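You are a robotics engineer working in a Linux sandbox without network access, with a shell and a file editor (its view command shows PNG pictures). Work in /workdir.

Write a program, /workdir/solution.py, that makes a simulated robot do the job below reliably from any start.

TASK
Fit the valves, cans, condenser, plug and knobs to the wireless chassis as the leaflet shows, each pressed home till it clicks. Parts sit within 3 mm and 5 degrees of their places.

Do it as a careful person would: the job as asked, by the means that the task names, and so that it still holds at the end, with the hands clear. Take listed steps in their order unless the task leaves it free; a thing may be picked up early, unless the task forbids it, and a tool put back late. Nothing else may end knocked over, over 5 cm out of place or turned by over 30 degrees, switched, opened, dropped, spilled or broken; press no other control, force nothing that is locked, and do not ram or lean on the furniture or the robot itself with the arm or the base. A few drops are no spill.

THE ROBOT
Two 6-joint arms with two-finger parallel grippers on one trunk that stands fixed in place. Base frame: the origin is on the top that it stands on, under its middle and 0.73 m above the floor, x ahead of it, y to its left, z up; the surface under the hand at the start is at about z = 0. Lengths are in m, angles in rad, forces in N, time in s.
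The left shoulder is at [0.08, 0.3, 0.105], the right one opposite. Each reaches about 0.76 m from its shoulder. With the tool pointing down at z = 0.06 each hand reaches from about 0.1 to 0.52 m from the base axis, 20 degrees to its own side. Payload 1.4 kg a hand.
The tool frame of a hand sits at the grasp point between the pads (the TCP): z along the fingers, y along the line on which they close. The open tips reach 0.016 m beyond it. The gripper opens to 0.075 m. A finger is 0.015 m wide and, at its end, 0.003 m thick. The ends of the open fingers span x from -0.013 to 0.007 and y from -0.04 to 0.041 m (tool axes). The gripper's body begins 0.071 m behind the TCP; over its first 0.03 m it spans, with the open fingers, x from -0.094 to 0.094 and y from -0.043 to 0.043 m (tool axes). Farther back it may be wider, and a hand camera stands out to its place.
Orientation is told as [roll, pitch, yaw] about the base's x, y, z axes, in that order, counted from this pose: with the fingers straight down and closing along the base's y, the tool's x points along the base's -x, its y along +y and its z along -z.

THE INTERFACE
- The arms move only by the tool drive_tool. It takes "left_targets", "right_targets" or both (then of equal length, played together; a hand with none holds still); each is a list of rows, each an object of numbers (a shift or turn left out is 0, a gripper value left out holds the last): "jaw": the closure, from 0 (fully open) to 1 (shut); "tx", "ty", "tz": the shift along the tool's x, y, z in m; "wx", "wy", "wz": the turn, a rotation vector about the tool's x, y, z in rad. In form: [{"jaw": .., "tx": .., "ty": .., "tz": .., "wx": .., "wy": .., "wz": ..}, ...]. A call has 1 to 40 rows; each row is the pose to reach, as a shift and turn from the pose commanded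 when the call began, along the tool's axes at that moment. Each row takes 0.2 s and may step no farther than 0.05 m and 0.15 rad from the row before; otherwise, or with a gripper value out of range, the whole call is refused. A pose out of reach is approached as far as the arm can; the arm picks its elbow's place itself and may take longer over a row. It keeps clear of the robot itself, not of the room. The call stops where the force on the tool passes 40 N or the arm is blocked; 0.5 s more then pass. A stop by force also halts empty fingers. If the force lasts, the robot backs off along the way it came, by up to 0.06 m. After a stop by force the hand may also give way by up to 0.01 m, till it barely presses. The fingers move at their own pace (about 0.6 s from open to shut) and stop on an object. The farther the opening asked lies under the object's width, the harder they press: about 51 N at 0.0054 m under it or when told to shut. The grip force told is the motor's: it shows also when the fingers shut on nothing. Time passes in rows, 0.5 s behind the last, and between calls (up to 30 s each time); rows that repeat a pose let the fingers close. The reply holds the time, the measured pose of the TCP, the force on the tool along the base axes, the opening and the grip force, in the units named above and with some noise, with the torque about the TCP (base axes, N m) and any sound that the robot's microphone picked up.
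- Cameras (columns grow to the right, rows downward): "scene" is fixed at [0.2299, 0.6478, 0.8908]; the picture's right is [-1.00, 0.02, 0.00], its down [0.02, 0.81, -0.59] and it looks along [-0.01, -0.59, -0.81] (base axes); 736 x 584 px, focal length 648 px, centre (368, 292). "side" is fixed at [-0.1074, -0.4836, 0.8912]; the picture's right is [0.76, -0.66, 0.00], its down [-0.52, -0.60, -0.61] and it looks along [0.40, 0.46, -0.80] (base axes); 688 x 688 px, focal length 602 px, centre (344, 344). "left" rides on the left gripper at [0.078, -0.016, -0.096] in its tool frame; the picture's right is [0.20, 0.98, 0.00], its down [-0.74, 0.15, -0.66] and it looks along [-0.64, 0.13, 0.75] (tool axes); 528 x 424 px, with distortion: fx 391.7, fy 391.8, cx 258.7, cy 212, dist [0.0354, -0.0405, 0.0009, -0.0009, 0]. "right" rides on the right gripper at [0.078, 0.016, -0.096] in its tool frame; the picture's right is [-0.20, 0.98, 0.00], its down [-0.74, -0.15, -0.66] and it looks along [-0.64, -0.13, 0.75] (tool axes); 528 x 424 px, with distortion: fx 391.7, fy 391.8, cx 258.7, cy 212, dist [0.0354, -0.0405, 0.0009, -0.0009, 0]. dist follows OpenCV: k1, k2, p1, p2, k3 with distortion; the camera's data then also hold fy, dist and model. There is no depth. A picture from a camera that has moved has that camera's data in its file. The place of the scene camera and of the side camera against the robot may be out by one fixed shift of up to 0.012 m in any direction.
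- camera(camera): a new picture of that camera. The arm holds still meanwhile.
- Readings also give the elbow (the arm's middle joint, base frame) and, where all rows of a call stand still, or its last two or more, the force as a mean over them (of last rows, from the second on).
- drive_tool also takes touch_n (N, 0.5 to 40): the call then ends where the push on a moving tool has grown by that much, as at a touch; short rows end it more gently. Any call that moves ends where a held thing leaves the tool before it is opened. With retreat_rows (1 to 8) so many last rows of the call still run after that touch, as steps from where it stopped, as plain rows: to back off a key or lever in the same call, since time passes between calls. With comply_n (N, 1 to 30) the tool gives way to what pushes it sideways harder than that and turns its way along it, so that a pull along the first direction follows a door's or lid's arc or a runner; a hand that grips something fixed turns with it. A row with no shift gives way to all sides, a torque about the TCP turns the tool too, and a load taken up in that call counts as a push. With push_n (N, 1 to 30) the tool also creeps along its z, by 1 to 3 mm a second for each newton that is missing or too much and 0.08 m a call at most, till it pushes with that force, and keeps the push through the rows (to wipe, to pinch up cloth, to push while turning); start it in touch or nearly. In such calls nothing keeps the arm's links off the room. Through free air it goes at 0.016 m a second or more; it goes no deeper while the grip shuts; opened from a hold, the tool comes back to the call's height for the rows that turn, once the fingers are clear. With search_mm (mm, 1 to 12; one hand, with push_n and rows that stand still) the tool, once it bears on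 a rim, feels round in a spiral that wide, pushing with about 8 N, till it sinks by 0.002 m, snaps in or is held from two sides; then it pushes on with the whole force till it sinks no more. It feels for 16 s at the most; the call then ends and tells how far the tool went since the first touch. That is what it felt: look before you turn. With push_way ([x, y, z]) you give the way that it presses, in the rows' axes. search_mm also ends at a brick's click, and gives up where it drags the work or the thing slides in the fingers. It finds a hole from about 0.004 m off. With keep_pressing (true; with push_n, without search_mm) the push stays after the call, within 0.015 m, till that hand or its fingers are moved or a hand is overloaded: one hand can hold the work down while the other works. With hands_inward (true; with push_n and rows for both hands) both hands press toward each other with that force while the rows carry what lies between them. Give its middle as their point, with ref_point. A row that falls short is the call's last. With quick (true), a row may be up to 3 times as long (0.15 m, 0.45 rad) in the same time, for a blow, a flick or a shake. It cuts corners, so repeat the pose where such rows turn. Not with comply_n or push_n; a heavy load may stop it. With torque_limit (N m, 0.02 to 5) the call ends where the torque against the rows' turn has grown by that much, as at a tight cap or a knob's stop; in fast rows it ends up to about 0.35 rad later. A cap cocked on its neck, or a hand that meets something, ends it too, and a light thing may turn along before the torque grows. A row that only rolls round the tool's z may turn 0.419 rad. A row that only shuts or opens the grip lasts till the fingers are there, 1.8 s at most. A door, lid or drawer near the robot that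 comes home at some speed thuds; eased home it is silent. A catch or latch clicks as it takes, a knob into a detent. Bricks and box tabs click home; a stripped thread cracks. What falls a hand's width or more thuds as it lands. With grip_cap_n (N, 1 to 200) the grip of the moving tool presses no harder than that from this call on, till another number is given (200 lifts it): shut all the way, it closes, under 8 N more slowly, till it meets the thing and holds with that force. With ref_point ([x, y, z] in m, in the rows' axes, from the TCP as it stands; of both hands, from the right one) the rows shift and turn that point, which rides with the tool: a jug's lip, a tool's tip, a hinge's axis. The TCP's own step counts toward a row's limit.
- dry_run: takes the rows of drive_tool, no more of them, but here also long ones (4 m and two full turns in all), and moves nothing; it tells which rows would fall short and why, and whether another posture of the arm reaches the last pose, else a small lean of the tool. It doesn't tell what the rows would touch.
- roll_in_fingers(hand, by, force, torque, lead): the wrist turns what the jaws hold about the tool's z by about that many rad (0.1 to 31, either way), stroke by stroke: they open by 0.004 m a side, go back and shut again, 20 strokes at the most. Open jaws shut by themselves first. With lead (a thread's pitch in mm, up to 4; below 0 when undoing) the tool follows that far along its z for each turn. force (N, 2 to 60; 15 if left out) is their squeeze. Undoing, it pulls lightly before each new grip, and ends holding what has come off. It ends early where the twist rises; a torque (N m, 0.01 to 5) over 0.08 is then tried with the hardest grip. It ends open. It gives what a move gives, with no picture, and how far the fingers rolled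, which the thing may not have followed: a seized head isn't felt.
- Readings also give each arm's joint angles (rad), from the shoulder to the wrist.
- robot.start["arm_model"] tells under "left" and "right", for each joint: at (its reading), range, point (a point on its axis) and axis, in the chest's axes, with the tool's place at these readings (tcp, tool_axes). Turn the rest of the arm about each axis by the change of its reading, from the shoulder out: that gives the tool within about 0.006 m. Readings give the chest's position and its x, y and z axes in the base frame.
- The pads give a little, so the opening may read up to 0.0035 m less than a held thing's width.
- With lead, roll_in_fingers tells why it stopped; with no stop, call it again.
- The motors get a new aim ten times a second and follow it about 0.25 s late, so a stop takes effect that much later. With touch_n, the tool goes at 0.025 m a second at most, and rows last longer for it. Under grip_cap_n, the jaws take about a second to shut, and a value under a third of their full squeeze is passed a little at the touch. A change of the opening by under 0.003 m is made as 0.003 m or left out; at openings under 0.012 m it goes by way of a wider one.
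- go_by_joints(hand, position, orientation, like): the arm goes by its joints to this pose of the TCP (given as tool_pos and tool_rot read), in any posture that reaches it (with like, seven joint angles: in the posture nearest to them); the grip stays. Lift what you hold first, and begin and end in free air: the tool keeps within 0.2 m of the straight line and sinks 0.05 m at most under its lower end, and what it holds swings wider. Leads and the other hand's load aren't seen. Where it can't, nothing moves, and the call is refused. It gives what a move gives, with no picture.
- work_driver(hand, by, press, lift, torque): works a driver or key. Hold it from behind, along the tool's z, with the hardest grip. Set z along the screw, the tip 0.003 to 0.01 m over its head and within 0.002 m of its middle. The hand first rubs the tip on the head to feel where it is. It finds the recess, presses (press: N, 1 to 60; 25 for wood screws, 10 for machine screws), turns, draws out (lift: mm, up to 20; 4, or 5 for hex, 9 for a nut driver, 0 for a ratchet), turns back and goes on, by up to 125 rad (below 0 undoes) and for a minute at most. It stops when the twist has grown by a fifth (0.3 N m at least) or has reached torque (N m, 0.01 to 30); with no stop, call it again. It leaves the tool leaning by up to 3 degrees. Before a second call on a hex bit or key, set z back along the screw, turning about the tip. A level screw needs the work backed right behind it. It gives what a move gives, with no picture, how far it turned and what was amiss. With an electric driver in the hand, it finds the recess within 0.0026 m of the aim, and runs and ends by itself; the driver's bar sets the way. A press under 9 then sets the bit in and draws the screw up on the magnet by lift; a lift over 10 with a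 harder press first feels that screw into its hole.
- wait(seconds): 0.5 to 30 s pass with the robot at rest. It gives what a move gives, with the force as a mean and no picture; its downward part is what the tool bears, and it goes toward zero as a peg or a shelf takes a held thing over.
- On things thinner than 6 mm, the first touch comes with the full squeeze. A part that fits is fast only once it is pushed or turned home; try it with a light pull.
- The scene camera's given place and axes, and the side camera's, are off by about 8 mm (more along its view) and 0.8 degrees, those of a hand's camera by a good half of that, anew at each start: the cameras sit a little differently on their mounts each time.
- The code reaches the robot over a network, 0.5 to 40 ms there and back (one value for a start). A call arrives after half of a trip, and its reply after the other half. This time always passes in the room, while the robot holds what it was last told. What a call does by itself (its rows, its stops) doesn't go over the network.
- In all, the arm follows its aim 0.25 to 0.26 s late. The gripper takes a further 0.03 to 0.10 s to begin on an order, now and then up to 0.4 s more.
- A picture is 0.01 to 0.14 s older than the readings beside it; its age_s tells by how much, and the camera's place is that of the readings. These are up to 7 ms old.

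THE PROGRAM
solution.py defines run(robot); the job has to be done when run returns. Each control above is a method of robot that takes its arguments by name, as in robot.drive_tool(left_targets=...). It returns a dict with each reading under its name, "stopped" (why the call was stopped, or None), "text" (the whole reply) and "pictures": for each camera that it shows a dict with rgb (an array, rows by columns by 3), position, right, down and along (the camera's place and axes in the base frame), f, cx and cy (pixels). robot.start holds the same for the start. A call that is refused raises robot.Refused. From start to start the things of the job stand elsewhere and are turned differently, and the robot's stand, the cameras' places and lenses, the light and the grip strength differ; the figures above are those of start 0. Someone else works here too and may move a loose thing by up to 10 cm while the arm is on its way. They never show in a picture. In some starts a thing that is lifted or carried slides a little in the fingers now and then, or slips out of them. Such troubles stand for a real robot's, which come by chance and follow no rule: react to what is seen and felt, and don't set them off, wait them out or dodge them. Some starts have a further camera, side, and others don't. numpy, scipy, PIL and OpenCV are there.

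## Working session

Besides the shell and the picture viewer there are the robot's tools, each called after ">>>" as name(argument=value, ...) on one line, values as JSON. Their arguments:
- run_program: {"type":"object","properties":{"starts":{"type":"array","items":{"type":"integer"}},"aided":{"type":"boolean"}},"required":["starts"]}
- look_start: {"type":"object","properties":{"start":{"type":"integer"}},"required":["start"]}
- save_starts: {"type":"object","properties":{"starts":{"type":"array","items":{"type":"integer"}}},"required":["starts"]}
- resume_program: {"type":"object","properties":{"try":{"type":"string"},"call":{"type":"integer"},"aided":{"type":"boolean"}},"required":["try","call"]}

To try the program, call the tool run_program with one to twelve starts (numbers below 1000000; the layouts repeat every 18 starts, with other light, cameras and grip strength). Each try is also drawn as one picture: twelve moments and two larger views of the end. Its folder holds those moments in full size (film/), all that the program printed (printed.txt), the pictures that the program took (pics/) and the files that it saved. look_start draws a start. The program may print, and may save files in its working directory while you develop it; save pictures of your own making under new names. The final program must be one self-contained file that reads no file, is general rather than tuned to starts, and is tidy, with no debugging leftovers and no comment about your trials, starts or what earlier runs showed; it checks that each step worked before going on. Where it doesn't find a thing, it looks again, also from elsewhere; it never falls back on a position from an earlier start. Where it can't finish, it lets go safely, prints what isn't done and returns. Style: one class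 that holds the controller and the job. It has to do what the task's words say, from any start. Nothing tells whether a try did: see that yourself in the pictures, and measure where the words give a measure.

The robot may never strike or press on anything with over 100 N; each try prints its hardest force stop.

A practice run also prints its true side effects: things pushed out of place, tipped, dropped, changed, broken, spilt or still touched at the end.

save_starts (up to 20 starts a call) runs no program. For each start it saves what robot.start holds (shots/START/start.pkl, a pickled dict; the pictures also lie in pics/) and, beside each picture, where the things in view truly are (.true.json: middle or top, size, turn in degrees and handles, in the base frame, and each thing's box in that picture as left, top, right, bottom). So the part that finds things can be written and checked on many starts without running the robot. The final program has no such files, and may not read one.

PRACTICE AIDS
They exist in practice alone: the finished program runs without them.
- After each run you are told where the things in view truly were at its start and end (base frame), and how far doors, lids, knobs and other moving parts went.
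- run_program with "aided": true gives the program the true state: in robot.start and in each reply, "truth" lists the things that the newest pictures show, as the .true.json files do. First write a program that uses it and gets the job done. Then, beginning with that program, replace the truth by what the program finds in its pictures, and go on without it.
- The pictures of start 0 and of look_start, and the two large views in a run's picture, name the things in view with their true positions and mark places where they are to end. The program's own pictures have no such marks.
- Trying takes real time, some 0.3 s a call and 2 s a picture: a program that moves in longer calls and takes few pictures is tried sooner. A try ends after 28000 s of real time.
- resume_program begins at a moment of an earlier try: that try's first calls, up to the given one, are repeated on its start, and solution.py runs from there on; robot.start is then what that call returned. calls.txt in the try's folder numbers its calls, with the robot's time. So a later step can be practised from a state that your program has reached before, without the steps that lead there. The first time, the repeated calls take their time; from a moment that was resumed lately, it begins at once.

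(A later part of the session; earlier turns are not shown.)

```bash
cd /workdir; cat src/a_base.py
```

```text
"""Fits the cans, condenser, valves, plug and knobs to the wireless chassis, in the leaflet's order.

The chassis is a known shape, so each hand camera is calibrated on it, together with its arm. Parts
are found by colour and outline in several views. A lying part is passed from one hand to the other
to bring it upright. It is lined up with its place by eye, and pressed till it clicks.
"""
import itertools
from types import SimpleNamespace as Record

import cv2
import numpy as np
from scipy.optimize import least_squares
from scipy.sparse.csgraph import dijkstra
from scipy.spatial import ConvexHull, cKDTree
from scipy.spatial.distance import cdist
from scipy.spatial.transform import Rotation

MM = 0.001
SIDES = {"left": 1, "right": -1}
OTHER = {"left": "right", "right": "left"}
CORNERS = np.array(list(itertools.product((-1, 1), repeat=3)))


# ---- Poses are 4 x 4 matrices; these helpers take whole arrays of them ----

def shift(x=0.0, y=0.0, z=0.0):
    offset = np.stack(np.broadcast_arrays(x, y, z), -1)
    pose = np.tile(np.eye(4), offset.shape[:-1] + (1, 1))
    pose[..., :3, 3] = offset
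    return pose


def turn(axis, angle):
    i, j = {"x": (1, 2), "y": (2, 0), "z": (0, 1)}[axis]
    pose = np.tile(np.eye(4), np.shape(angle) + (1, 1))
    pose[..., i, i] = pose[..., j, j] = np.cos(angle)
    pose[..., j, i] = np.sin(angle)
    pose[..., i, j] = -np.sin(angle)
    return pose


def inverse(pose):
    result = np.zeros_like(pose)
    result[..., :3, :3] = np.swapaxes(pose[..., :3, :3], -1, -2)
    result[..., :3, 3:] = -result[..., :3, :3] @ pose[..., :3, 3:]
    result[..., 3, 3] = 1
    return result


def place(pose, points):
    return points @ np.swapaxes(pose[..., :3, :3], -1, -2) + pose[..., None, :3, 3]


def from_vector(vector):
    """The pose given by a shift and a rotation vector."""
    pose = shift(*np.moveaxis(vector[..., :3], -1, 0))
    pose[..., :3, :3] = Rotation.from_rotvec(vector[..., 3:]).as_matrix()
    return pose


def to_vector(pose):
    return np.concatenate([pose[..., :3, 3], Rotation.from_matrix(pose[..., :3, :3]).as_rotvec()], -1)


def along(axis):
    """A turn that takes z to this axis by the shortest way."""
    heading = np.arctan2(axis[..., 1], axis[..., 0])
    return turn("z", heading) @ turn("y", np.arccos(np.clip(axis[..., 2], -1, 1))) @ turn("z", -heading)


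def origin_of(pose):
    return shift(*np.moveaxis(pose[..., :3, 3], -1, 0))


def camera_pose(picture):
    pose = shift(*picture["position"])
    pose[:3, :3] = Rotation.from_matrix(np.c_[picture["right"], picture["down"], picture["along"]]).as_matrix()
    return pose


def tool_reading(reply, hand):
    pose = shift(*reply[hand + "_tool_pos"])
    pose[:3, :3] = Rotation.from_euler("xyz", reply[hand + "_tool_rot"]).as_matrix()
    return pose @ turn("y", np.pi)


def grid(*axes):
    return [values.ravel() for values in np.meshgrid(*axes, indexing="ij")]


def norm(vectors):
    return np.linalg.norm(vectors, axis=-1)


def unit(vectors):
    return vectors / (norm(vectors)[..., None] + 1e-12)


def circle_of(count):
    return np.arange(count) * 2 * np.pi / count


# ---- The arms. Joints: swing, shoulder, elbow, wrist pitch, wrist yaw, roll ----

DOWN = turn("y", np.pi)
UPPER_ARM, FOREARM, FOREARM_BEND, WRIST_LINK = 0.264, 0.25224, 0.24017, 0.0741
SHOULDER = np.array([0.02, 0.105])
WRIST_TO_TCP = shift(0.044, 0, 0.1662)
JOINT_LOW = np.array([-2.4, -1.53, 0.035, -1.536, -1.536, -2.059])
JOINT_HIGH = np.array([2.4, 2.059, 3.054, 1.536, 1.536, 2.059])
FRICTION = np.array([5, 15, 16, 17, 12, 10]) * 1e-3      # rad by which a joint stops short
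PLAY = np.array([3, 0.3, 0.5, 1, 1.3, 1.4]) * 1e-3       # rad by which a link trails its motor
STIFFNESS = np.array([80, 80, 80, 10, 10, 10.0])         # N m / rad
JOINT_REACH = np.array([0.42, 0.42, 0.4, 0.26, 0.19, 0.13])  # m that the gripper goes for a rad, at most
ERROR_SPREAD = np.repeat([0.03, 0.03, 0.004, 0.006, 0.007, 0.015], 3)
SIGHTING_POINT = shift(z=0.12)
BERTH, FAR = 0.02, 0.035                                 # the gap kept in free air; gaps are told up to FAR


def arm_base(hand):
    return shift(0.06, 0.3 * SIDES[hand], 0)


def rest_posture(hand):
    return np.array([0.45 * SIDES[hand], -0.3, 1.35, 1.3, 0, 0])


def arm_frames(joints):
    """Frames of the upper arm, forearm, wrist link and tool, counted from the arm's base."""
    swing, shoulder, elbow, pitch, yaw, roll = np.moveaxis(joints, -1, 0)
    upper = turn("z", swing) @ shift(SHOULDER[0], 0, SHOULDER[1]) @ turn("y", shoulder)
    fore = upper @ shift(z=UPPER_ARM) @ turn("y", elbow - FOREARM_BEND)
    wrist = fore @ shift(z=FOREARM) @ turn("y", pitch + FOREARM_BEND) @ shift(z=WRIST_LINK)
    return upper, fore, wrist, wrist @ turn("x", -yaw) @ turn("z", roll) @ WRIST_TO_TCP


def solve_joints(tool):
    """Joints for a tool pose counted from the arm's base, and their distance from any limit."""
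    wrist = tool @ inverse(WRIST_TO_TCP)
    swing = np.arctan2(wrist[..., 1, 3], wrist[..., 0, 3])
    wrist = turn("z", -swing) @ wrist
    yaw = np.arcsin(np.clip(wrist[..., 1, 2], -1, 1))
    lean = np.pi + np.arctan2(-wrist[..., 0, 2], -wrist[..., 2, 2])
    rolled = turn("x", yaw) @ turn("y", -lean) @ wrist
    out = wrist[..., 0, 3] - WRIST_LINK * np.sin(lean) - SHOULDER[0]
    up = wrist[..., 2, 3] - WRIST_LINK * np.cos(lean) - SHOULDER[1]
    stretch = (out ** 2 + up ** 2 - UPPER_ARM ** 2 - FOREARM ** 2) / (2 * UPPER_ARM * FOREARM)
    bend = np.arccos(np.clip(stretch, -1, 1))
    shoulder = np.arctan2(out, up) - np.arctan2(FOREARM * np.sin(bend), UPPER_ARM + FOREARM * np.cos(bend))
    elbow = bend + FOREARM_BEND
    joints = np.stack([swing, shoulder, elbow, lean - shoulder - elbow, yaw,
                       np.arctan2(rolled[..., 1, 0], rolled[..., 0, 0])], -1)
    margin = np.minimum(joints - JOINT_LOW, JOINT_HIGH - joints).min(-1)
    return joints, np.minimum(margin, (bend - 0.35) / 2)


def jacobian(joints):
    """How the tool shifts and turns with each joint, in the base's axes."""
    tool, moved = arm_frames(joints)[3], arm_frames(joints + 1e-5 * np.eye(6))[3]
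    return np.c_[moved[:, :3, 3] - tool[:3, 3], to_vector(moved @ inverse(tool))[:, 3:]].T / 1e-5


# ---- Shapes: convex pieces, each of one colour, and edges drawn on them. Sizes are given in mm ----

def turned(profile, at=(0, 0), sides=32):
    """The corners of a piece of revolution, from its (radius, height) pairs."""
    angle = circle_of(sides)
    return MM * np.vstack([np.c_[at[0] + radius * np.cos(angle), at[1] + radius * np.sin(angle),
                                 np.full(sides, height)] for radius, height in profile])


def block(xs, ys, zs):
    return MM * np.array(list(itertools.product(xs, ys, zs)), float)


def ring_edge(radius, height, at=(0, 0), count=40):
    """Points on an edge, each with the edge's direction."""
    angle = circle_of(count)
    return np.c_[turned([(radius, height)], at, count), -np.sin(angle), np.cos(angle), np.zeros(count)]


def flat_edge(xs, ys, height, spacing):
    edges, corners = [], np.array([(xs[i], ys[j], height) for i, j in ((0, 0), (1, 0), (1, 1), (0, 1))], float)
    for start, end in zip(corners, np.roll(corners, -1, 0)):
        count = max(2, round(norm(end - start) / spacing))
        share = (np.arange(count)[:, None] + 0.8) / (count + 0.6)
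        edges.append(np.c_[MM * (start + share * (end - start)), np.tile(unit(end - start), (count, 1))])
    return np.vstack(edges)


def piece(colour, corners, fillet=0, outlined=True):
    """Its faces tell what it hides; its box or cylinder, with rounded edges, tells what it touches."""
    low, high = corners.min(0), corners.max(0)
    faces = ConvexHull(corners[::2] if len(corners) >= 64 else corners).equations
    faces = faces[np.unique(np.round(faces * [20, 20, 20, 1000]), axis=0, return_index=True)[1]]
    return Record(colour=colour, corners=corners, faces=faces, outlined=outlined, round=len(corners) > 8,
                  centre=(low + high) / 2, half=(high - low) / 2, fillet=fillet * MM)


def make_shape(pieces, edges=(), **facts):
    corners = np.vstack([each.corners for each in pieces])
    low, high = corners.min(0), corners.max(0)
    return Record(pieces=pieces, edges=np.vstack(edges) if len(edges) else np.zeros((0, 6)),
                  bounds=Record(centre=(low + high) / 2, half=(high - low) / 2, round=False, fillet=0), **facts)


def gap_to(solid, points):
    """How far points lie outside a piece's box or cylinder."""
    offset = np.abs(points - solid.centre)
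    if solid.round:
        beyond = np.stack([np.hypot(offset[..., 0], offset[..., 1]), offset[..., 2]], -1) - solid.half[1:]
    else:
        beyond = offset - solid.half
    beyond += solid.fillet
    return norm(np.maximum(beyond, 0)) + np.minimum(beyond.max(-1), 0) - solid.fillet


def valve_shape(radius, length, base, bulb):
    dome = [(radius * np.cos(angle), length - radius * (1 - np.sin(angle))) for angle in np.radians([0, 40, 72, 89])]
    return make_shape([piece(base, turned([(11.7, 0), (12.6, 1), (12.6, 20)])),
                       piece(bulb, turned([(12, 20), (radius, 33.5)] + dome), fillet=0.8 * radius)],
                      length=length * MM, radius=radius * MM, round=True,
                      bands=MM * np.array([(2, 20, 25.2), (33, length - radius + 2, 2 * radius)]))


def knob_shape(radius, cap, colour):
    return make_shape([piece(colour, turned([(radius - 1, 0), (radius, 15.5), (radius - 3, 19)]), fillet=2)],
                      [ring_edge(cap, 19.4, count=24)],
                      length=20 * MM, radius=radius * MM, round=True, bands=MM * np.array([(1, 17, 2 * radius)]))


def chassis_shape():
    pieces = [piece("deck", block((-150, 150), (-95, 95), (0, 40)), outlined=False),
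              piece("black", block((75.3, 139.7), (46.6, 81.4), (40, 80))),
              piece("copper", block((91.5, 123.5), (39, 89), (48, 72))),
              piece("copper", block((98.2, 131.8), (-72.8, -55.2), (40, 50.7))),
              piece("steel", turned([(18.7, 40), (18.7, 50.7)], (25, 63)))]
    edges = [flat_edge((-149.4, 149.4), (-94.6, 94.6), 40, 4.5), ring_edge(15.3, 50.7, (25, 63)),
             flat_edge((92.2, 122.8), (57.7, 70.3), 80, 2.5),
             ring_edge(1.9, 50.7, (107.5, -64), 8), ring_edge(1.9, 50.7, (122.5, -64), 8)]
    for x in (-120, -60, 0, 60, 120):
        pieces.append(piece("brown", turned([(17.5, 40), (17.5, 50.9)], (x, 0))))
        edges += [ring_edge(13.1, 50.9, (x, 0)), flat_edge((x - 15, x + 15), (-26, -20), 40, 2.5)]
    for x in (-115, -45):
        pieces += [piece("copper", turned([(15.9, 40), (15.9, 44.4)], (x, 63))),
                   piece("copper", turned([(6.5, 44.4), (6.5, 75.4)], (x, 63), 16))]
        pieces += [piece("copper", turned([(7, z - 2.5), (9, z), (7, z + 2.5)], (x, 63), 16)) for z in (56.6, 70.6)]
    for x in (-110, -35, 40):
        pieces += [piece("gold", turned([(6.9, 40), (6.9, 45.8)], (x, -64), 16)),
                   piece("steel", turned([(2.9, 45.8), (2.9, 57)], (x, -64), 12))]
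    return make_shape(pieces, edges)


def board_shape(half_width, fittings, edges=()):
    board = piece("wood", block((-half_width, half_width), (-110, 110), (0, 10)), outlined=False)
    return make_shape([board] + fittings, [flat_edge((-half_width, half_width), (-110, 110), 10, 4.5), *edges])


HOLDERS = [(-42, -75), (42, -75), (0, 0), (-42, 75), (42, 75)]
FIXTURES = {
    "chassis": chassis_shape(),
    "valve board": board_shape(80, [piece("wood", turned([(18, 10), (18, 19)], at)) for at in HOLDERS],
                               [ring_edge(14, 19, at) for at in HOLDERS]),
    "knob board": board_shape(95, [piece("copper", block((43.2, 76.8), (-8.8, 8.8), (10, 20.7)))]),
    "leaflet": make_shape([piece("paper", block((-220, 220), (0, 300), (-4, 0)), outlined=False)],
                          [flat_edge((-220, 220), (0, 300), 0, 6)]),
}
LEAFLET_SLOPE = np.radians(60)
ARM_FOOT = make_shape([piece("black", block((-36, 36), (-100, 100), (0, 20))),
                       piece("black", turned([(45, 20), (45, 140)]), fillet=10)])
CAMERA_POLE = make_shape([piece("black", turned([(55, 0), (55, 90)])), piece("black", turned([(30, 90), (30, 900)]))])

# bands: (from height, to height, width) where the fingers can hold a part.
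SHAPES = {
    "can": make_shape([piece("steel", turned([(19, 0), (19, 50), (17, 52)]))],
                      [ring_edge(16.5, 0), ring_edge(17, 52), ring_edge(4, 52, count=10)],
                      length=52 * MM, radius=19 * MM, round=True, bands=MM * np.array([(1, 50, 38)])),
    "condenser": make_shape([piece("steel", turned([(14, 0), (15, 1), (15, 12)])),
                             piece("blue", turned([(15.1, 12), (15.1, 55)])),
                             piece("steel", turned([(15, 55), (15, 58), (13, 60)]))], [ring_edge(13, 60)],
                            length=60 * MM, radius=15 * MM, round=True, bands=MM * np.array([(2, 58, 30)])),
    "red valve": valve_shape(16, 78, "black", "red"),
    "gold valve": valve_shape(17, 86, "black", "gold"),
    "grey valve": valve_shape(15, 68, "black", "grey"),
    "slim glass valve": valve_shape(14.5, 88, "cream", "glass"),
    "fat glass valve": valve_shape(20, 80, "green", "glass"),
    "plug": make_shape([piece("black", block((-7, 7), (-14, 14), (10, 30)))]
                       + [piece("gold", turned([(1.2, 0), (1.9, 1.5), (1.9, 10)], (0, y), 12)) for y in (-7.5, 7.5)],
                       length=30 * MM, radius=7 * MM, round=False, bands=MM * np.array([(11, 29, 28)])),
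    "brown knob": knob_shape(13.5, 6, "brown"),
    "cream knob": knob_shape(19, 8.5, "cream"),
}

# The leaflet's steps: the part, where its foot ends on the chassis, and the height of its foot
# where it enters that place and where it clears it.
STEPS = [
    ("can", (-115, 63, 40), 45, 76), ("can", (-45, 63, 40), 45, 76),
    ("condenser", (25, 63, 40), 51, 51),
    ("red valve", (-120, 0, 42), 51, 51), ("gold valve", (-60, 0, 42), 51, 51), ("grey valve", (0, 0, 42), 51, 51),
    ("slim glass valve", (60, 0, 42), 51, 51), ("fat glass valve", (120, 0, 42), 51, 51),
    ("plug", (115, -64, 41), 51, 51),
    ("brown knob", (-110, -64, 46), 58, 58), ("cream knob", (-35, -64, 46), 58, 58),
    ("brown knob", (40, -64, 46), 58, 58),
]

# ---- The gripper, in the tool's frame, and the arm's links ----

FULL_OPENING = 0.075
# Sections of a finger: (z, back x, front x, thickness).
FINGER = MM * np.array([(-68, -94, 18, 26), (-56, -93, 17, 26), (-47, -66, 15, 21), (-36, -48, 13, 16.5),
                        (-15, -29, 9, 9.5), (0, -17, 7, 6), (15.5, -4, 4, 3)])


def finger_section(z):
    return [np.interp(z, FINGER[:, 0], FINGER[:, column]) for column in (1, 2, 3)]


def finger_balls(opening, fine):
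    """Points over the outside of both fingers, closer together toward the tips."""
    heights = [15.5, 12, 8, 4, 0, -5, -10, -16, -23, -30, -38, -47, -56, -66] if fine else [15.5, 0, -18, -38, -56]
    points = []
    for z in MM * np.array(heights):
        back, front, thick = finger_section(z)
        xs = np.linspace(back, front, 2 + int((front - back) / MM / ((8 if z > -12 * MM else 16) if fine else 30)))
        points += [(x, side * (opening / 2 + y), z, 0) for x in xs for y in (0, thick) for side in (-1, 1)]
    return np.array(points)


def finger_pieces(opening):
    return [piece("black", np.array([(x, side * (opening / 2 + y), z) for z, back, front, thick in FINGER[k:k + 2]
                                     for x in (back, front) for y in (0, thick)]))
            for side in (-1, 1) for k in range(len(FINGER) - 1)]


def palm_balls(hand):
    """Balls (x, y, z, radius) that fill the palm, its motors and the camera on its rod."""
    aside = -17 * SIDES[hand]
    balls = [(x, y, -73, 15) for x in np.linspace(-82, 6, 6) for y in np.linspace(-31, 31, 4)]
    balls += [(-44, 0, z, 32) for z in (-105, -130, -155, -175)] + [(-82, y, -98, 16) for y in (-20, 0, 20)]
    balls += [(x, aside * (x + 20) / 105, -112, 9) for x in (0, 15, 30, 45, 60)] + [(86, aside, -106, 21)]
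    return MM * np.array(balls, float)


def part_balls(shape):
    return np.array([(*corner, 0) for each in shape.pieces for corner in each.corners[::4 if each.round else 1]])


def place_balls(pose, balls):
    centres = place(pose, balls[:, :3])
    return np.concatenate([centres, np.broadcast_to(balls[:, 3:], centres.shape[:-1] + (1,))], -1)


def gap_between(balls, others):
    """The least gap between two sets of balls, for each of a row of postures."""
    apart = balls[..., :3] @ np.swapaxes(-2 * others[..., :3], -1, -2)
    apart += (balls[..., :3] ** 2).sum(-1)[..., None] + (others[..., :3] ** 2).sum(-1)[..., None, :]
    return (np.sqrt(np.maximum(apart, 0)) - balls[..., 3:] - others[..., None, :, 3]).min((-1, -2))


# Balls that fill the upper arm, forearm and wrist link, in their own frames.
LINK_BALLS = [MM * np.array(balls, float) for balls in (
    [(0, 0, z, 38) for z in range(0, 240, 34)] + [(0, 0, 264, 50)],
    [(x, 0, z, 36) for x, z in ((35, 25), (55, 55), (45, 90), (36, 125), (26, 160), (16, 195), (8, 225))]
    + [(0, y, 252, 36) for y in (-15, 15)],
    [(-x, 0, z, 38) for x, z in ((55, -5), (72, -5), (55, -25))])]
```

```bash
cd /workdir; cat src/b_vision.py
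```

```text
# ---- Pictures. A thing is a shape at a pose; a view is a picture with its camera ----

def straighten(picture):
    """The lens and the undistorted picture, as square roots so that edges in shade count too."""
    lens = np.array([[picture["f"], 0, picture["cx"]], [0, picture["fy"], picture["cy"]], [0, 0, 1]])
    maps = cv2.initUndistortRectifyMap(lens, np.array(picture["dist"]), None, lens, picture["rgb"].shape[1::-1],
                                       cv2.CV_32FC1)
    tone = np.sqrt(picture["rgb"].astype(np.float32) / 255 + 0.01)
    tone = cv2.remap(tone, *maps, cv2.INTER_LINEAR, borderMode=cv2.BORDER_REPLICATE)
    return lens, cv2.GaussianBlur(tone, (0, 0), 0.5)


def project(view, points):
    local = (points - view.camera[:3, 3]) @ view.camera[:3, :3]
    return local[..., :2] / np.maximum(local[..., 2:], 0.01) * view.lens.diagonal()[:2] + view.lens[:2, 2]


def in_picture(view, pixels, border=4):
    """The lowest rows show the gripper's own body."""
    height, width = view.tone.shape[:2]
    return ((pixels > border) & (pixels < (width - border, 0.88 * height))).all(-1)


def solids_of(pieces, pose):
    """Each piece as its faces and a ball round it, in the base's frame."""
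    back = inverse(pose)
    return [(each.faces @ back, pose[:3, :3] @ each.centre + pose[:3, 3], norm(each.half)) for each in pieces]


def ball_solids(balls):
    ways = unit(np.array([way for way in itertools.product((-1, 0, 1), repeat=3) if any(way)], float))
    return [(np.c_[ways, -ways @ ball[:3] - ball[3]], ball[:3], 1.15 * ball[3]) for ball in balls]


def first_hit(eye, rays, solids):
    """After how many of its own lengths each ray first meets a solid, and which one."""
    reach, which, ways = np.full(len(rays), np.inf), np.full(len(rays), -1), unit(rays)
    for index, (faces, centre, radius) in enumerate(solids):
        offset = centre - eye
        tangent = offset @ offset - radius ** 2
        near = np.flatnonzero(ways @ offset > (np.sqrt(tangent) if tangent > 0 else -1))
        if len(near):
            slope = rays[near] @ faces[:, :3].T + 1e-12
            crossing = -(faces[:, :3] @ eye + faces[:, 3] + 0.0004) / slope
            enter = np.where(slope < 0, crossing, 0).max(1)
            hit = (enter < np.where(slope > 0, crossing, np.inf).min(1)) & (enter < reach[near])
            reach[near[hit]], which[near[hit]] = enter[hit], index
    return reach, which


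def outline(view, shape, pose, solids, spacing=3.0):
    """The points of a thing's outlines and edges that the view shows, their pixels and normals."""
    eye, ahead = view.camera[:3, 3], view.camera[:3, 2]
    points, ways = [place(pose, shape.edges[:, :3])], [shape.edges[:, 3:] @ pose[:3, :3].T]
    for each in shape.pieces:
        corners = place(pose, each.corners)
        if each.outlined and ((corners - eye) @ ahead).min() > 0.02:
            pixels = project(view, corners)
            start = cv2.convexHull(pixels.astype(np.float32), returnPoints=False)[:, 0]
            end = np.roll(start, -1)
            run = np.r_[0, np.cumsum(norm(pixels[end] - pixels[start]) + 1e-9)]
            at = np.arange(0.5, run[-1], spacing)
            side = np.searchsorted(run, at) - 1
            ways.append(corners[end[side]] - corners[start[side]])
            points.append(corners[start[side]] + ways[-1] * ((at - run[side]) / np.diff(run)[side])[:, None])
    points, ways = np.vstack(points), unit(np.vstack(ways))
    shown = in_picture(view, project(view, points)) & ((points - eye) @ ahead > 0.02)
    shown[shown] = first_hit(eye, points[shown] - eye, solids + solids_of(shape.pieces, pose))[0] >= 1
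    points, ways = points[shown], ways[shown]
    pixels = project(view, points)
    return points, pixels, unit(project(view, points + 1e-4 * ways) - pixels)[:, ::-1] * (1, -1)


def edges_across(view, pixels, normals, reach):
    """The offsets and strengths of the picture's edges along each normal."""
    steps, colours = np.arange(-reach - 1, reach + 1.01, 0.5), 0
    for aside in (-1.2, 0, 1.2):
        line = (pixels + aside * normals[:, ::-1] * (1, -1))[:, None] + steps[:, None] * normals[:, None]
        colours = colours + cv2.remap(view.tone, line.astype(np.float32), None, cv2.INTER_LINEAR,
                                      borderMode=cv2.BORDER_REPLICATE)
    change = norm(colours[:, 3:] - colours[:, :-3]) / 4.5
    before, here, after = change[:, :-2], change[:, 1:-1], change[:, 2:]
    peak = (here > before) & (here >= after) & (here > 0.006)
    offsets = steps[1:-4] + 0.75 + 0.25 * (before - after) / np.minimum(before - 2 * here + after, -1e-9)
    strengths = peak * here ** 2 / (here ** 2 + 0.02 ** 2)
    best = np.argsort(-strengths, axis=1)[:, :max(4, int(reach))]
    return np.take_along_axis(offsets * peak, best, 1), np.take_along_axis(strengths, best, 1)


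def fit(views, thing, pivot, spread, blurs=(5, 3, 2, 1.5), play=(0.0007, 0.003), others=()):
    """Moves a thing till its outlines lie on the pictures' edges.

    It shifts along and turns about the pivot's axes, as far as the spread makes likely. Each view
    may disagree with the rest by some play. The match is the share of the outline that was found.
    """
    back, slack = inverse(pivot), np.diag(np.repeat(play, 3) ** 2)
    prior, move, own = np.diag(1 / np.array(spread, float) ** 2), np.zeros(6), np.zeros((len(views), 6))
    blockers = [view.robot + [solid for other in others for solid in solids_of(other.shape.pieces, other.pose)]
                for view in views]
    for blur in blurs:
        traces = []
        for view, solids, at in zip(views, blockers, own):
            points, pixels, normals = outline(view, thing.shape, pivot @ from_vector(at) @ back @ thing.pose, solids)
            if len(points) < 8:
                points, pixels, normals = np.zeros((1, 3)), np.full((1, 2), -99.0), np.zeros((1, 2))
            local = place(inverse(view.camera), points)
            pull = np.c_[normals, -(normals * local[:, :2]).sum(1) / local[:, 2]] * view.lens[0, 0] / local[:, 2:]
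            pull = pull @ view.camera[:3, :3].T @ pivot[:3, :3]
            slopes = np.c_[pull, np.cross(place(back, points) - at[:3], pull)]
            offsets, strengths = edges_across(view, pixels, normals, 3 * blur)
            traces.append((slopes, offsets + (slopes @ at)[:, None], strengths))
        for _ in range(6):
            sums, found = [], []
            for (slopes, offsets, strengths), at in zip(traces, own):
                weights = strengths * np.exp(-0.5 * ((offsets - (slopes @ at)[:, None]) / blur) ** 2)
                total = weights.sum(1)
                found.append(total / (total + 0.25))
                weighted = slopes.T * found[-1] / (1 + blur ** 2)
                sums.append((weighted @ slopes, weighted @ ((weights * offsets).sum(1) / (total + 1e-12))))
            damped = [np.linalg.solve(np.eye(6) + matrix @ slack, np.c_[matrix, vector]) for matrix, vector in sums]
            move = np.linalg.solve(prior + sum(damped)[:, :6], sum(damped)[:, 6])
            own = np.array([move + slack @ (both[:, 6] - both[:, :6] @ move) for both in damped])
    found = np.concatenate(found)
    return Record(pose=pivot @ from_vector(move) @ back @ thing.pose, match=found.mean() / 0.8, count=len(found),
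                  information=sum(damped)[:, :6], move=move)


def edge_ways(tone, blur):
    """The way that edges run at each pixel, as cosine and sine of twice their normal's angle."""
    across, down = cv2.Sobel(tone, -1, 1, 0) / 8, cv2.Sobel(tone, -1, 0, 1) / 8
    xx, xy, yy = (across * across).sum(2), (across * down).sum(2), (down * down).sum(2)
    return cv2.GaussianBlur(np.dstack([xx - yy, 2 * xy]) / (xx + yy + 0.015 ** 2)[..., None], (0, 0), blur)


def slide_onto(view, thing, reach):
    """A thing's pose, swung about the camera till its outlines lie about on the picture's edges."""
    _, pixels, normals = outline(view, thing.shape, thing.pose, view.robot, spacing=6)
    margin = reach + 40
    ways, centre, best = np.pad(edge_ways(view.tone, 2), ((margin, margin),) * 2 + ((0, 0),)), view.lens[:2, 2], None
    for roll in np.radians(np.arange(-6, 7, 2)) * reach / 50:
        rolled = turn("z", roll)[:2, :2]
        spots = np.round((pixels - centre) @ rolled.T + centre).astype(int) + margin
        score = np.zeros((reach + 1, reach + 1), np.float32)
        for (x, y), (u, v) in zip(spots, normals @ rolled.T):
            score += ways[y - reach:y + reach + 1:2, x - reach:x + reach + 1:2] @ np.float32([u * u - v * v, 2 * u * v])
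        if best is None or score.max() > best[0]:
            row, column = np.unravel_index(score.argmax(), score.shape)
            best = score.max(), roll, np.array([2 * row - reach, reach - 2 * column]) / view.lens[0, 0]
    return view.camera @ from_vector(np.r_[0, 0, 0, -best[2], 0]) @ turn("z", best[1]) @ inverse(view.camera) @ thing.pose
```

```bash
cd /workdir; cat src/c_motion.py
```

```text
class Trouble(Exception):
    """A step didn't go as planned; the job looks round and tries again."""


class Assembler:
    """Drives both arms and does the job."""

    def __init__(self, robot):
        self.robot, self.random = robot, np.random.default_rng(0)
        self.arms = {hand: Record(
            joints=None, aim=None, aim_known=False, lag=np.zeros(6), friction=np.array([FRICTION, FRICTION]),
            mount=inverse(tool_reading(robot.start, hand)) @ camera_pose(robot.start["pictures"][hand]),
            errors=np.zeros(18), opening=FULL_OPENING, part=None, grip=None) for hand in SIDES}
        self.stands = {hand: Record(shape=ARM_FOOT, pose=arm_base(hand)) for hand in SIDES}
        self.pole = Record(shape=CAMERA_POLE, pose=np.eye(4))
        self.fixtures, self.parts, self.sightings = {}, [], []
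        self.clutter = None
        self.note(robot.start)

    # ---- Where the arms are. Errors: joint offsets, the camera's mount, the arm's stand ----

    def note(self, reply):
        self.reply = reply
        for hand, arm in self.arms.items():
            arm.opening = reply[hand + "_opening"]
            self.note_pose(hand, tool_reading(reply, hand))

    def note_pose(self, hand, reading):
        arm, joints = self.arms[hand], solve_joints(inverse(arm_base(hand)) @ reading)[0]
        if arm.joints is not None:
            moved = joints - arm.joints
            arm.lag = np.clip(arm.lag - moved * (np.abs(moved) > 0.0015), -PLAY, PLAY)
        arm.joints = joints
        if arm.part:
            arm.part.pose = self.tool(hand) @ inverse(arm.grip)

    def frames(self, hand, joints, errors=None):
        errors = self.arms[hand].errors if errors is None else errors
        base = arm_base(hand) @ from_vector(errors[12:])
        return [base @ frame for frame in arm_frames(joints + errors[:6])]

    def tool(self, hand):
        return self.frames(hand, self.arms[hand].joints + self.arms[hand].lag)[3]

    def camera(self, hand, joints, errors=None):
        errors = self.arms[hand].errors if errors is None else errors
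        return self.frames(hand, joints, errors)[3] @ self.arms[hand].mount @ from_vector(errors[6:12])

    def joints_for(self, hand, tools):
        """The joints that put the tool there, and how far they stay from their limits."""
        errors = self.arms[hand].errors
        joints, margin = solve_joints(inverse(arm_base(hand) @ from_vector(errors[12:])) @ tools)
        joints = joints - errors[:6]
        return joints, np.minimum(margin, np.minimum(joints - JOINT_LOW, JOINT_HIGH - joints).min(-1))

    # ---- Room ----

    def things(self, but=()):
        return [thing for thing in [*self.fixtures.values(), *self.parts]
                if thing.pose is not None and not thing.hand and not any(thing is other for other in but)]

    def gap_to_things(self, balls, things):
        """The least gap between each set of balls and the table or any of the things."""
        centres, radii = balls[..., :3].reshape(-1, 3), balls[..., 3].ravel()
        gaps = np.minimum(centres[:, 2] - radii, FAR)
        for thing in things:
            tall = place(thing.pose, thing.shape.bounds.centre + thing.shape.bounds.half * CORNERS)
            low, high = tall.min(0) - FAR - 0.04, tall.max(0) + FAR + 0.04
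            near = np.flatnonzero((centres[:, 2] < high[2]) & (centres[:, 1] > low[1]) & (centres[:, 1] < high[1]))
            local = place(inverse(thing.pose), centres[near])
            close = gap_to(thing.shape.bounds, local) - radii[near] < gaps[near]
            near, local = near[close], local[close]
            for each in thing.shape.pieces if len(near) else ():
                gaps[near] = np.minimum(gaps[near], gap_to(each, local) - radii[near])
        return gaps.reshape(balls.shape[:-1]).min(-1)

    def hand_balls(self, hand, opening=None, fine=False):
        """The gripper in the tool's frame; as it is now, with what it holds, if no opening is given."""
        arm = self.arms[hand]
        balls = [finger_balls(arm.opening if opening is None else opening, fine), palm_balls(hand)]
        if opening is None and arm.part:
            balls.append(place_balls(inverse(arm.grip), part_balls(arm.part.shape)))
        return np.vstack(balls)

    def arm_balls(self, hand, joints, hand_balls):
        return [place_balls(frame, balls) for frame, balls in zip(self.frames(hand, joints), LINK_BALLS + [hand_balls])]

    def room(self, hand, joints, hand_balls, things, other_joints=None):
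        """The least gap that the arm leaves to the things, to itself and to the other arm, for each posture."""
        upper, fore, wrist, gripper = self.arm_balls(hand, joints, hand_balls)
        moving = np.concatenate([upper[..., 4:, :], fore, wrist, gripper], -2)
        gap = self.gap_to_things(moving, things + [self.pole, self.stands[OTHER[hand]]])
        palm = place_balls(self.frames(hand, joints)[3], self.hand_balls(hand, FULL_OPENING)[::2])
        gap = np.minimum(gap, self.gap_to_things(gripper, [self.stands[hand]]))
        gap = np.minimum(gap, gap_between(palm, upper))
        if other_joints is not None:
            other = np.vstack(self.arm_balls(OTHER[hand], other_joints, self.hand_balls(OTHER[hand])))
            middle = moving[..., :3].mean(-2)
            other = other[cdist(other[:, :3], middle.reshape(-1, 3)).min(1) < 0.45]
            if len(other):
                gap = np.minimum(gap, gap_between(moving, other))
        return gap

    def free_room(self, hand, joints):
        """The room for the arm as it is now. Till the table is surveyed, it keeps high and back."""
        balls = self.hand_balls(hand)
        gap = self.room(hand, joints, balls, self.things(), self.arms[OTHER[hand]].joints)
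        x, _, z, radius = np.moveaxis(np.concatenate(self.arm_balls(hand, joints, balls)[1:], -2), -1, 0)
        if "leaflet" not in self.fixtures:
            gap = np.minimum(gap, (0.87 * (0.44 - x) + 0.5 * z - radius).min(-1))
        if self.clutter is None:
            gap = np.minimum(gap, (z - radius).min(-1) - 0.1)
        return gap

    # ---- Moves ----

    def drive(self, hand, aims, opening=None, pace=1.0):
        """Leads the motors through these aims, in rows as short as they need to be."""
        arm, rows = self.arms[hand], []
        for start, end in zip([arm.aim, *aims], aims):
            tools = arm_frames(np.linspace(start, end, 9))[3]
            steps = to_vector(inverse(tools[:-1]) @ tools[1:])
            length = 8 * max(norm(steps[:, :3]).max() / 0.045, norm(steps[:, 3:]).max() / 0.135)
            rows += list(np.linspace(start, end, 2 + int(length / pace))[1:])
        jaw = {} if opening is None else {"jaw": float(np.clip(1 - opening / FULL_OPENING, 0, 1))}
        for first in range(0, len(rows), 20):
            chunk = np.array(rows[first:first + 20])
            steps = to_vector(inverse(arm_frames(arm.aim)[3]) @ arm_frames(chunk)[3]).tolist()
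            targets = [dict(zip(("tx", "ty", "tz", "wx", "wy", "wz"), step), **jaw) for step in steps]
            self.note(self.robot.drive_tool(**{hand + "_targets": targets}))
            arm.aim = chunk[-1]
            if self.reply["stopped"] or "out of reach" in self.reply["text"]:
                reason = self.reply["stopped"] or "a pose was out of reach"
                self.reset_aim(hand)
                raise Trouble(reason)

    def reset_aim(self, hand):
        """Rows count from the pose last commanded, which a stop leaves unknown; this commands a known one."""
        arm = self.arms[hand]
        arm.aim, arm.aim_known = arm.joints, False
        pose = arm_base(hand) @ arm_frames(arm.aim)[3]
        try:
            self.note(self.robot.go_by_joints(
                hand=hand, position=pose[:3, 3].tolist(), like=self.reply[hand + "_joint angles"],
                orientation=Rotation.from_matrix(pose[:3, :3] @ DOWN[:3, :3]).as_euler("xyz").tolist()))
            arm.aim_known = not self.reply["stopped"]
        except self.robot.Refused:
            pass

    def route(self, hand, goal):
        """Postures that lead to the goal through free air, or None."""
        start = self.arms[hand].joints
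        tight = self.free_room(hand, np.array([start, goal]))
        nodes, checked = np.array([start, goal]), {}
        for scatter in (0, 0.25, 0.5, 0.8):
            if scatter:
                ends = np.array([start, goal, (start + goal) / 2, rest_posture(hand)])
                extra = np.repeat(ends, 40, 0) + self.random.normal(0, scatter, (160, 6)) * (0.6, 0.6, 0.6, 1, 1, 1)
                extra = np.clip(extra, JOINT_LOW + 0.1, JOINT_HIGH - 0.08)
                extra = extra[solve_joints(arm_frames(extra)[3])[1] > 0.05]
                nodes = np.vstack([nodes, extra[self.free_room(hand, extra) > 1.5 * BERTH]])
            costs = cdist(nodes * JOINT_REACH, nodes * JOINT_REACH) + 0.02
            for (i, j), clear in checked.items():
                costs[i, j] *= clear
            for _ in range(120):
                before = dijkstra(costs, indices=0, return_predecessors=True)[1]
                if before[1] < 0:
                    break
                chain = [1]
                while chain[0]:
                    chain.insert(0, before[chain[0]])
                for i, j in zip(chain, chain[1:]):
                    if (i, j) not in checked:
                        checked[i, j] = self.is_clear(hand, nodes[i], nodes[j], [start, goal], tight)
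                    if not checked[i, j]:
                        costs[i, j] = 0
                        break
                else:
                    return nodes[chain[1:]]
        return None

    def is_clear(self, hand, start, end, ends, tight):
        """Whether a straight way keeps its berth; near ends that have less, it needs no more than they have."""
        way = np.linspace(start, end, 3 + int(np.abs(end - start) @ JOINT_REACH / 0.02))
        needed = np.minimum(tight, BERTH) - 0.002 + 0.1 * np.abs(way[:, None] - ends) @ JOINT_REACH
        return bool((self.free_room(hand, way) >= np.minimum(needed.min(1), BERTH)).all())

    def travel(self, hand, goal):
        route = self.route(hand, goal)
        if route is None:
            raise Trouble(f"no free way for the {hand} arm")
        self.follow(hand, route)

    def follow(self, hand, route):
        """Goes along a route, easing into each of its postures."""
        arm, aims = self.arms[hand], []
        for start, end in zip([arm.joints, *route], route):
            lead = FRICTION * np.clip((end - start) / 0.02, -1, 1)
            last = max(0.0, 1 - 0.03 / (np.abs(end - start) @ JOINT_REACH + 1e-9))
            aims += [start + lead, start + last * (end - start) + lead, end + lead, end + lead]
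        self.drive(hand, aims, pace=0.8)
        if not arm.aim_known:
            self.reset_aim(hand)

    def nudge(self, hand, tool, learn=True):
        """One short move of each joint that is off, aimed beyond its goal by its play and friction."""
        arm, each = self.arms[hand], np.arange(6)
        miss = self.joints_for(hand, tool)[0] - arm.joints - arm.lag
        off, way, side = np.abs(miss) > 0.0018, np.sign(miss), (miss > 0).astype(int)
        goal = arm.joints + arm.lag + miss + way * PLAY
        aim = np.where(off, goal + way * arm.friction[side, each], arm.joints + (arm.friction[1] - arm.friction[0]) / 2)
        self.drive(hand, [(arm.aim + aim) / 2, aim, aim])
        if learn:
            short = 0.6 * off * np.clip(way * (goal - arm.joints), -0.008, 0.004)
            arm.friction[side, each] = np.clip(arm.friction[side, each] + short, 0.1 * FRICTION, 2.2 * FRICTION)

    def settle(self, hand, tool, tries=4, within=0.001, point=np.eye(4)):
        """Brings the tool to a near pose, till a point that rides with it is close enough."""
        for _ in range(tries):
            miss = to_vector(inverse(tool @ point) @ self.tool(hand) @ point)
            if norm(miss[:3]) < within and norm(miss[3:]) < 12 * within:
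                return
            self.nudge(hand, tool)

    def slide(self, hand, tool, step=0.008):
        """Moves the tool along a straight line."""
        arm, start = self.arms[hand], self.tool(hand)
        way = to_vector(inverse(start) @ tool)
        count = 1 + int(max(norm(way[:3]) / step, norm(way[3:]) / 0.05))
        joints, margin = self.joints_for(hand, start @ from_vector(np.linspace(0, 1, count + 1)[:, None] * way))
        if margin[1:].min() < min(margin[0], 0) - 0.005:
            raise Trouble("a straight move leaves the arm's reach")
        rate = np.clip(np.diff(joints, axis=0) / 0.002, -1, 1)
        lead = rate * np.where(rate > 0, arm.friction[1], arm.friction[0])
        self.drive(hand, np.clip([joints[0] + lead[0], *(joints[1:] + lead)], JOINT_LOW - 0.03, JOINT_HIGH + 0.03))

    def set_jaws(self, hand, opening):
        self.drive(hand, [self.arms[hand].aim] * 3, opening)
```

```bash
cd /workdir; cat src/d_scene.py lab/dev.py lab/s1.py lab/mock.py
```

```text
    # ---- Looking ----

    def look(self, hand):
        picture = self.robot.camera(camera=hand)["pictures"][hand]
        self.note_pose(hand, camera_pose(picture) @ inverse(self.arms[hand].mount))
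        lens, tone = straighten(picture)
        postures = {name: (arm.joints + arm.lag, arm.opening) for name, arm in self.arms.items()}
        return self.locate(Record(hand=hand, lens=lens, tone=tone, postures=postures))

    def locate(self, view):
        """Gives a view its camera's pose and the robot's solids, by the latest calibration."""
        view.camera, view.robot = self.camera(view.hand, view.postures[view.hand][0]), []
        for hand, (joints, opening) in view.postures.items():
            balls = self.arm_balls(hand, joints, palm_balls(hand))
            view.robot += solids_of(finger_pieces(opening), self.frames(hand, joints)[3])
            view.robot += ball_solids(np.vstack(balls[:2] if hand == view.hand else balls))
        return view

    def survey(self, hand, spots, count, distances=(0.22, 0.34), lowest=0.8):
        """Yields views that together show the spots from several sides, none looking flatter than lowest."""
        arm, tries = self.arms[hand], 12000
        heading, roll = self.random.uniform(-np.pi, np.pi, (2, tries))
        aimed = shift(*spots[self.random.integers(len(spots), size=tries)].T) @ turn("z", heading)
        aimed = aimed @ turn("y", np.pi / 2 + self.random.uniform(lowest, np.pi / 2, tries)) @ turn("z", roll)
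        cameras = aimed @ shift(z=-self.random.uniform(*distances, tries)) @ turn("x", -0.17)
        joints, margin = self.joints_for(hand, cameras @ inverse(arm.mount))
        chosen = np.flatnonzero((margin > 0.08) & (np.abs(joints[:, 4]) < 1.2))[:500]
        chosen = chosen[self.free_room(hand, joints[chosen]) > 1.25 * BERTH] if len(chosen) else chosen
        joints, local = joints[chosen], place(inverse(cameras[chosen]), spots)
        across, down = np.moveaxis(local[..., :2] / np.maximum(local[..., 2:], 0.01), -1, 0)
        shown = (np.abs(across) < 0.58) & (down > -0.46) & (down < np.where(np.abs(across) < 0.14, 0.3, -0.06))
        worth = shown * np.minimum(distances[0] / norm(local), 1)
        rays, fresh, novel = unit(spots - cameras[chosen][:, None, :3, 3]), np.ones(worth.shape), np.ones(len(joints))
        while count and novel.any():
            gain = (worth * fresh).sum(1) * novel * np.exp(-0.25 * np.abs(joints - arm.joints) @ JOINT_REACH)
            best = np.argmax(gain + 1e-9 * novel)
            novel *= 1 - np.exp(-(norm(joints - joints[best]) / 0.9) ** 2)
            route = self.route(hand, joints[best])
            if route is not None:
                self.follow(hand, route)
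                fresh *= 1 - worth[best] * (0.4 + 0.6 * np.exp(-(norm(rays - rays[best]) / 0.4) ** 2))
                count -= 1
                yield self.look(hand)

    # ---- Calibration on the chassis ----

    def sight_chassis(self, view, reach=0):
        """Fits the chassis in a view, seeking it that many pixels off, and keeps where the camera was against it."""
        chassis, pivot = self.fixtures["chassis"], view.camera @ SIGHTING_POINT
        if len(outline(view, chassis.shape, chassis.pose, view.robot)[0]) < 200:
            return None
        guess = Record(shape=chassis.shape, pose=slide_onto(view, chassis, reach) if reach else chassis.pose)
        found = fit([view], guess, pivot, np.repeat((0.01, 0.04), 3), (5, 4, 3, 2, 1.5) if reach else (4, 2, 1.5),
                    play=(0.0004, 0.002), others=[part for part in self.parts if part.pose is not None])
        if found.match > 0.6 and found.count > 150:
            self.sightings.append(Record(hand=view.hand, joints=view.postures[view.hand][0], match=found.match,
                                         seen=inverse(found.pose) @ pivot,
                                         weight=np.linalg.cholesky(found.information + 1e-3 * np.eye(6)).T))
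            return found
        return None

    def calibrate(self):
        """Finds the arms' errors and the chassis' place that best explain all sightings."""
        chassis, start = self.fixtures["chassis"], np.r_[self.arms["left"].errors, self.arms["right"].errors, 0, 0, 0]
        groups = [[each for each in self.sightings if each.hand == hand] for hand in SIDES]

        def chassis_at(values):
            return chassis.pose @ shift(*values[36:38]) @ turn("z", values[38])

        def misfits(values):
            result = [values[:36] / np.tile(ERROR_SPREAD, 2), values[36:] / 0.1]
            for hand, errors, group in zip(SIDES, (values[:18], values[18:36]), groups):
                if group:
                    joints, seen, weight = (np.array([getattr(each, key) for each in group])
                                            for key in ("joints", "seen", "weight"))
                    miss = inverse(chassis_at(values) @ seen) @ self.camera(hand, joints, errors) @ SIGHTING_POINT
                    result.append((weight @ to_vector(miss)[..., None]).ravel())
            return np.concatenate(result)

        values = least_squares(misfits, start, loss="soft_l1", f_scale=2.5, x_scale=0.01, max_nfev=30).x
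        self.arms["left"].errors, self.arms["right"].errors, chassis.pose = values[:18], values[18:36], chassis_at(values)


import builtins, pickle, time, traceback, copy
np.set_printoptions(precision=4, suppress=True, linewidth=220)
_out = open('out.txt', 'w')
def log(*a): builtins.print(*a, file=_out, flush=True)
class Dev(Assembler):
    def __init__(self, robot):
        self.LOG, self.VIEWS, self.truth = [], [], robot.start.get('truth')
        super().__init__(robot)
    def note(self, reply):
        super().note(reply)
        self.LOG.append(({h: (a.aim, a.joints) for h, a in self.arms.items()}, {k: v for k, v in reply.items() if k not in ('pictures', 'text', 'arm_model')}))
        if reply['stopped'] or 'out of reach' in reply['text']: log('  !!', reply['time_s'], [l for l in reply['text'].split('\n') if 'stop' in l or 'reach' in l])
        if reply.get('heard'): log('  heard', reply['time_s'], reply['heard'])
    def look(self, hand):
        robot = self.robot; got = {}
        class Spy:
            def camera(_, **kw):
                got.update(robot.camera(**kw)); return got
        self.robot = Spy()
        try: view = super().look(hand)
        finally: self.robot = robot
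        self.truth = got.get('truth'); view.index = len(self.VIEWS)
        self.VIEWS.append(dict(hand=hand, postures=view.postures, picture={k: v for k, v in got['pictures'][hand].items() if k != 'rgb'}, truth=self.truth, time=self.reply['time_s'],
                               errors={h: a.errors for h, a in self.arms.items()}, grips={h: (a.part.name, a.grip) for h, a in self.arms.items() if a.part},
                               fixtures={k: f.pose for k, f in self.fixtures.items()}, parts=[(p.name, p.pose, p.hand) for p in self.parts]))
        return view
    def save(self):
        pickle.dump(dict(log=self.LOG, views=self.VIEWS, errors={h: a.errors for h, a in self.arms.items()}, mounts={h: a.mount for h, a in self.arms.items()},
                         fixtures={k: f.pose for k, f in self.fixtures.items()}, sightings=[vars(s) for s in self.sightings], truth=self.robot.start.get('truth'),
                         extra=getattr(self, 'extra', None)), open('log.pkl', 'wb'))
def run(robot):
    S = Dev(robot); t0 = time.process_time()
    try:
        for hand in SIDES:
            S.reset_aim(hand); S.slide(hand, shift(-0.03, 0, 0.06) @ S.tool(hand) @ turn('y', -0.25), 0.02)
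        for hand in SIDES: S.travel(hand, rest_posture(hand))
        t = [t for t in robot.start['truth'] if 'chassis' in t['name']][0]
        S.fixtures['chassis'] = Record(shape=FIXTURES['chassis'], pose=shift(*t['centre'][:2]) @ turn('z', np.radians(t['yaw'])), hand=None)
        for hand, side in SIDES.items():
            middle = np.stack(grid([0.25, 0.31, 0.37], [-0.04, 0.03, 0.1], [0.04]), -1)
            spots = place(S.fixtures['chassis'].pose, np.stack(grid(np.linspace(-0.13, 0.13, 6), np.linspace(-0.07, 0.07, 3), [0.045]), -1))
            for kw in (dict(spots=middle, count=2, distances=(0.3, 0.36), lowest=0.9), dict(spots=spots, count=6, distances=(0.16, 0.28), lowest=0.55)):
                for view in S.survey(hand, **kw):
                    n = sum(s.hand == hand for s in S.sightings)
                    f = S.sight_chassis(view, 50 if n < 2 else 24)
                    log(view.index, hand, view.postures[hand][0].round(2), f and (round(f.match, 2), f.count, (f.move * 1000).round(1)), round(time.process_time() - t0))
                    if f: S.calibrate()
            spots = np.stack(grid(np.arange(0.14, 0.58, 0.04), side * np.arange(0.11, 0.5, 0.04), [0.02]), -1)
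            for view in S.survey(hand, spots, 9):
                f = S.sight_chassis(view)
                log(view.index, hand, view.postures[hand][0].round(2), f and (round(f.match, 2), f.count, (f.move * 1000).round(1)), round(time.process_time() - t0))
                if f: S.calibrate()
            S.travel(hand, rest_posture(hand))
        log({h: a.errors * 1000 for h, a in S.arms.items()}, to_vector(S.fixtures['chassis'].pose), t)
    finally: S.save()
"""kinematic mock: checks row limits only"""
import sys, os, pickle, runpy, json, numpy as np
from scipy.spatial.transform import Rotation as Rot
R0 = np.diag([-1., 1, -1])
class Mock:
    class Refused(Exception): pass
    def __init__(s, n=0):
        s.start = pickle.load(open(f'/workdir/shots/{n}/start.pkl', 'rb')); s.start['truth'] = json.load(open(f'/workdir/shots/{n}/pics/000_scene.true.json'))['things']
        s.p = {h: np.array(s.start[h + '_tool_pos']) for h in ('left', 'right')}
        s.R = {h: Rot.from_euler('xyz', s.start[h + '_tool_rot']).as_matrix() @ R0 for h in s.p}; s.n = 0
    def reply(s):
        s.n += 1; r = dict(s.start); r['text'] = ''
        for h in s.p: r[h + '_tool_pos'] = s.p[h].tolist(); r[h + '_tool_rot'] = Rot.from_matrix(s.R[h] @ R0).as_euler('xyz').tolist()
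        return r
    def go_by_joints(s, hand, position, orientation, like=None):
        s.p[hand] = np.array(position); s.R[hand] = Rot.from_euler('xyz', orientation).as_matrix() @ R0; return s.reply()
    def drive_tool(s, **kw):
        for h in s.p:
            rows = kw.get(h + '_targets')
            if not rows: continue
            assert len(rows) <= 40
            V = np.array([[0] * 6] + [[r.get(k, 0) for k in ('tx', 'ty', 'tz', 'wx', 'wy', 'wz')] for r in rows], float)
            assert np.linalg.norm(np.diff(V[:, :3], axis=0), axis=1).max() <= 0.05
            assert (Rot.from_rotvec(V[:-1, 3:]).inv() * Rot.from_rotvec(V[1:, 3:])).magnitude().max() <= 0.15
            s.p[h] = s.p[h] + s.R[h] @ V[-1, :3]; s.R[h] = s.R[h] @ Rot.from_rotvec(V[-1, 3:]).as_matrix()
        return s.reply()
    def camera(s, camera):
        r = s.reply(); p = dict(s.start['pictures'][camera]); R1 = Rot.from_euler('xyz', s.start[camera + '_tool_rot']).as_matrix() @ R0; D = s.R[camera] @ R1.T
        p['position'] = s.p[camera] + D @ (p['position'] - s.start[camera + '_tool_pos'])
        for k in ('right', 'down', 'along'): p[k] = D @ p[k]
        r['pictures'] = {camera: p}; return r
    def wait(s, seconds): return s.reply()
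    def dry_run(s, **kw): return s.reply()
os.makedirs('/tmp/mock', exist_ok=True); os.chdir('/tmp/mock')
m = Mock(); runpy.run_path('/workdir/solution.py')['run'](m); print('ok', m.n, 'calls')
```

>>> run_program(starts=[0], aided=true)

```text
start 0: the program ran to its end; ended at 226 s after 99 calls; force stops 0; side effects: none; picture: runs/015_start0/film.png
truly, at the start (base frame, m): wireless chassis middle [0.33, 0.005, 0.04], turned -90.0 degrees; red valve middle [0.143, 0.346, 0.016], turned 139.0 degrees; gold valve middle [0.366, 0.211, 0.027], turned 35.0 degrees; grey valve middle [0.429, 0.383, 0.015], turned 86.0 degrees; slim glass valve middle [0.286, 0.193, 0.024], turned 128.0 degrees; fat glass valve middle [0.327, 0.369, 0.02], turned 83.0 degrees; screening can middle [0.413, -0.188, 0.029], turned 137.0 degrees; screening can middle [0.563, -0.345, 0.019], turned 152.0 degrees; blue condenser middle [0.415, -0.337, 0.04], turned -90.0 degrees; brown knob middle [0.263, -0.352, 0.02], turned 45.0 degrees; cream knob middle [0.303, -0.2, 0.02], turned -92.0 degrees; brown knob middle [0.243, -0.27, 0.02], turned -9.0 degrees; black voltage plug middle [0.342, -0.284, 0.017], turned -73.0 degrees; valve board middle [0.34, 0.27, 0.01], turned -90.0 degrees; knob board middle [0.34, -0.275, 0.011], turned -90.0 degrees; checked cloth middle [0.33, 0.477, 0.022], its own corners [[0.297, 0.388, 0.001], [0.413, 0.452, 0.001], [0.427, 0.48, 0.001], [0.192, 0.529, 0.001]], 28% lying open
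truly, at the end (base frame, m): wireless chassis middle [0.33, 0.005, 0.04], turned -90.0 degrees; red valve middle [0.143, 0.346, 0.016], turned 139.0 degrees; gold valve middle [0.366, 0.211, 0.027], turned 35.0 degrees; grey valve middle [0.429, 0.383, 0.015], turned 86.0 degrees; slim glass valve middle [0.286, 0.193, 0.024], turned 128.0 degrees; fat glass valve middle [0.327, 0.369, 0.02], turned 83.0 degrees; screening can middle [0.413, -0.188, 0.029], turned 137.0 degrees; screening can middle [0.563, -0.345, 0.019], turned 152.0 degrees; blue condenser middle [0.415, -0.337, 0.04], turned -90.0 degrees; brown knob middle [0.263, -0.352, 0.02], turned 45.0 degrees; cream knob middle [0.303, -0.2, 0.02], turned -92.0 degrees; brown knob middle [0.243, -0.27, 0.02], turned -9.0 degrees; black voltage plug middle [0.342, -0.284, 0.017], turned -73.0 degrees; yellow shirt middle [0.317, -0.479, 0.024], its own corners (two of the hem, then the upper outer ends) [[0.221, -0.466, 0.005], [0.403, -0.391, 0.003], [0.36, -0.454, 0.008], [0.323, -0.534, 0.003]], the middle of its top edge [0.293, -0.413, 0.001], 20% lying open; checked cloth middle [0.33, 0.477, 0.022], its own corners [[0.297, 0.388, 0.001], [0.413, 0.452, 0.001], [0.427, 0.48, 0.001], [0.192, 0.529, 0.001]], 28% lying open; knob board middle [0.34, -0.275, 0.011], turned -90.0 degrees
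```

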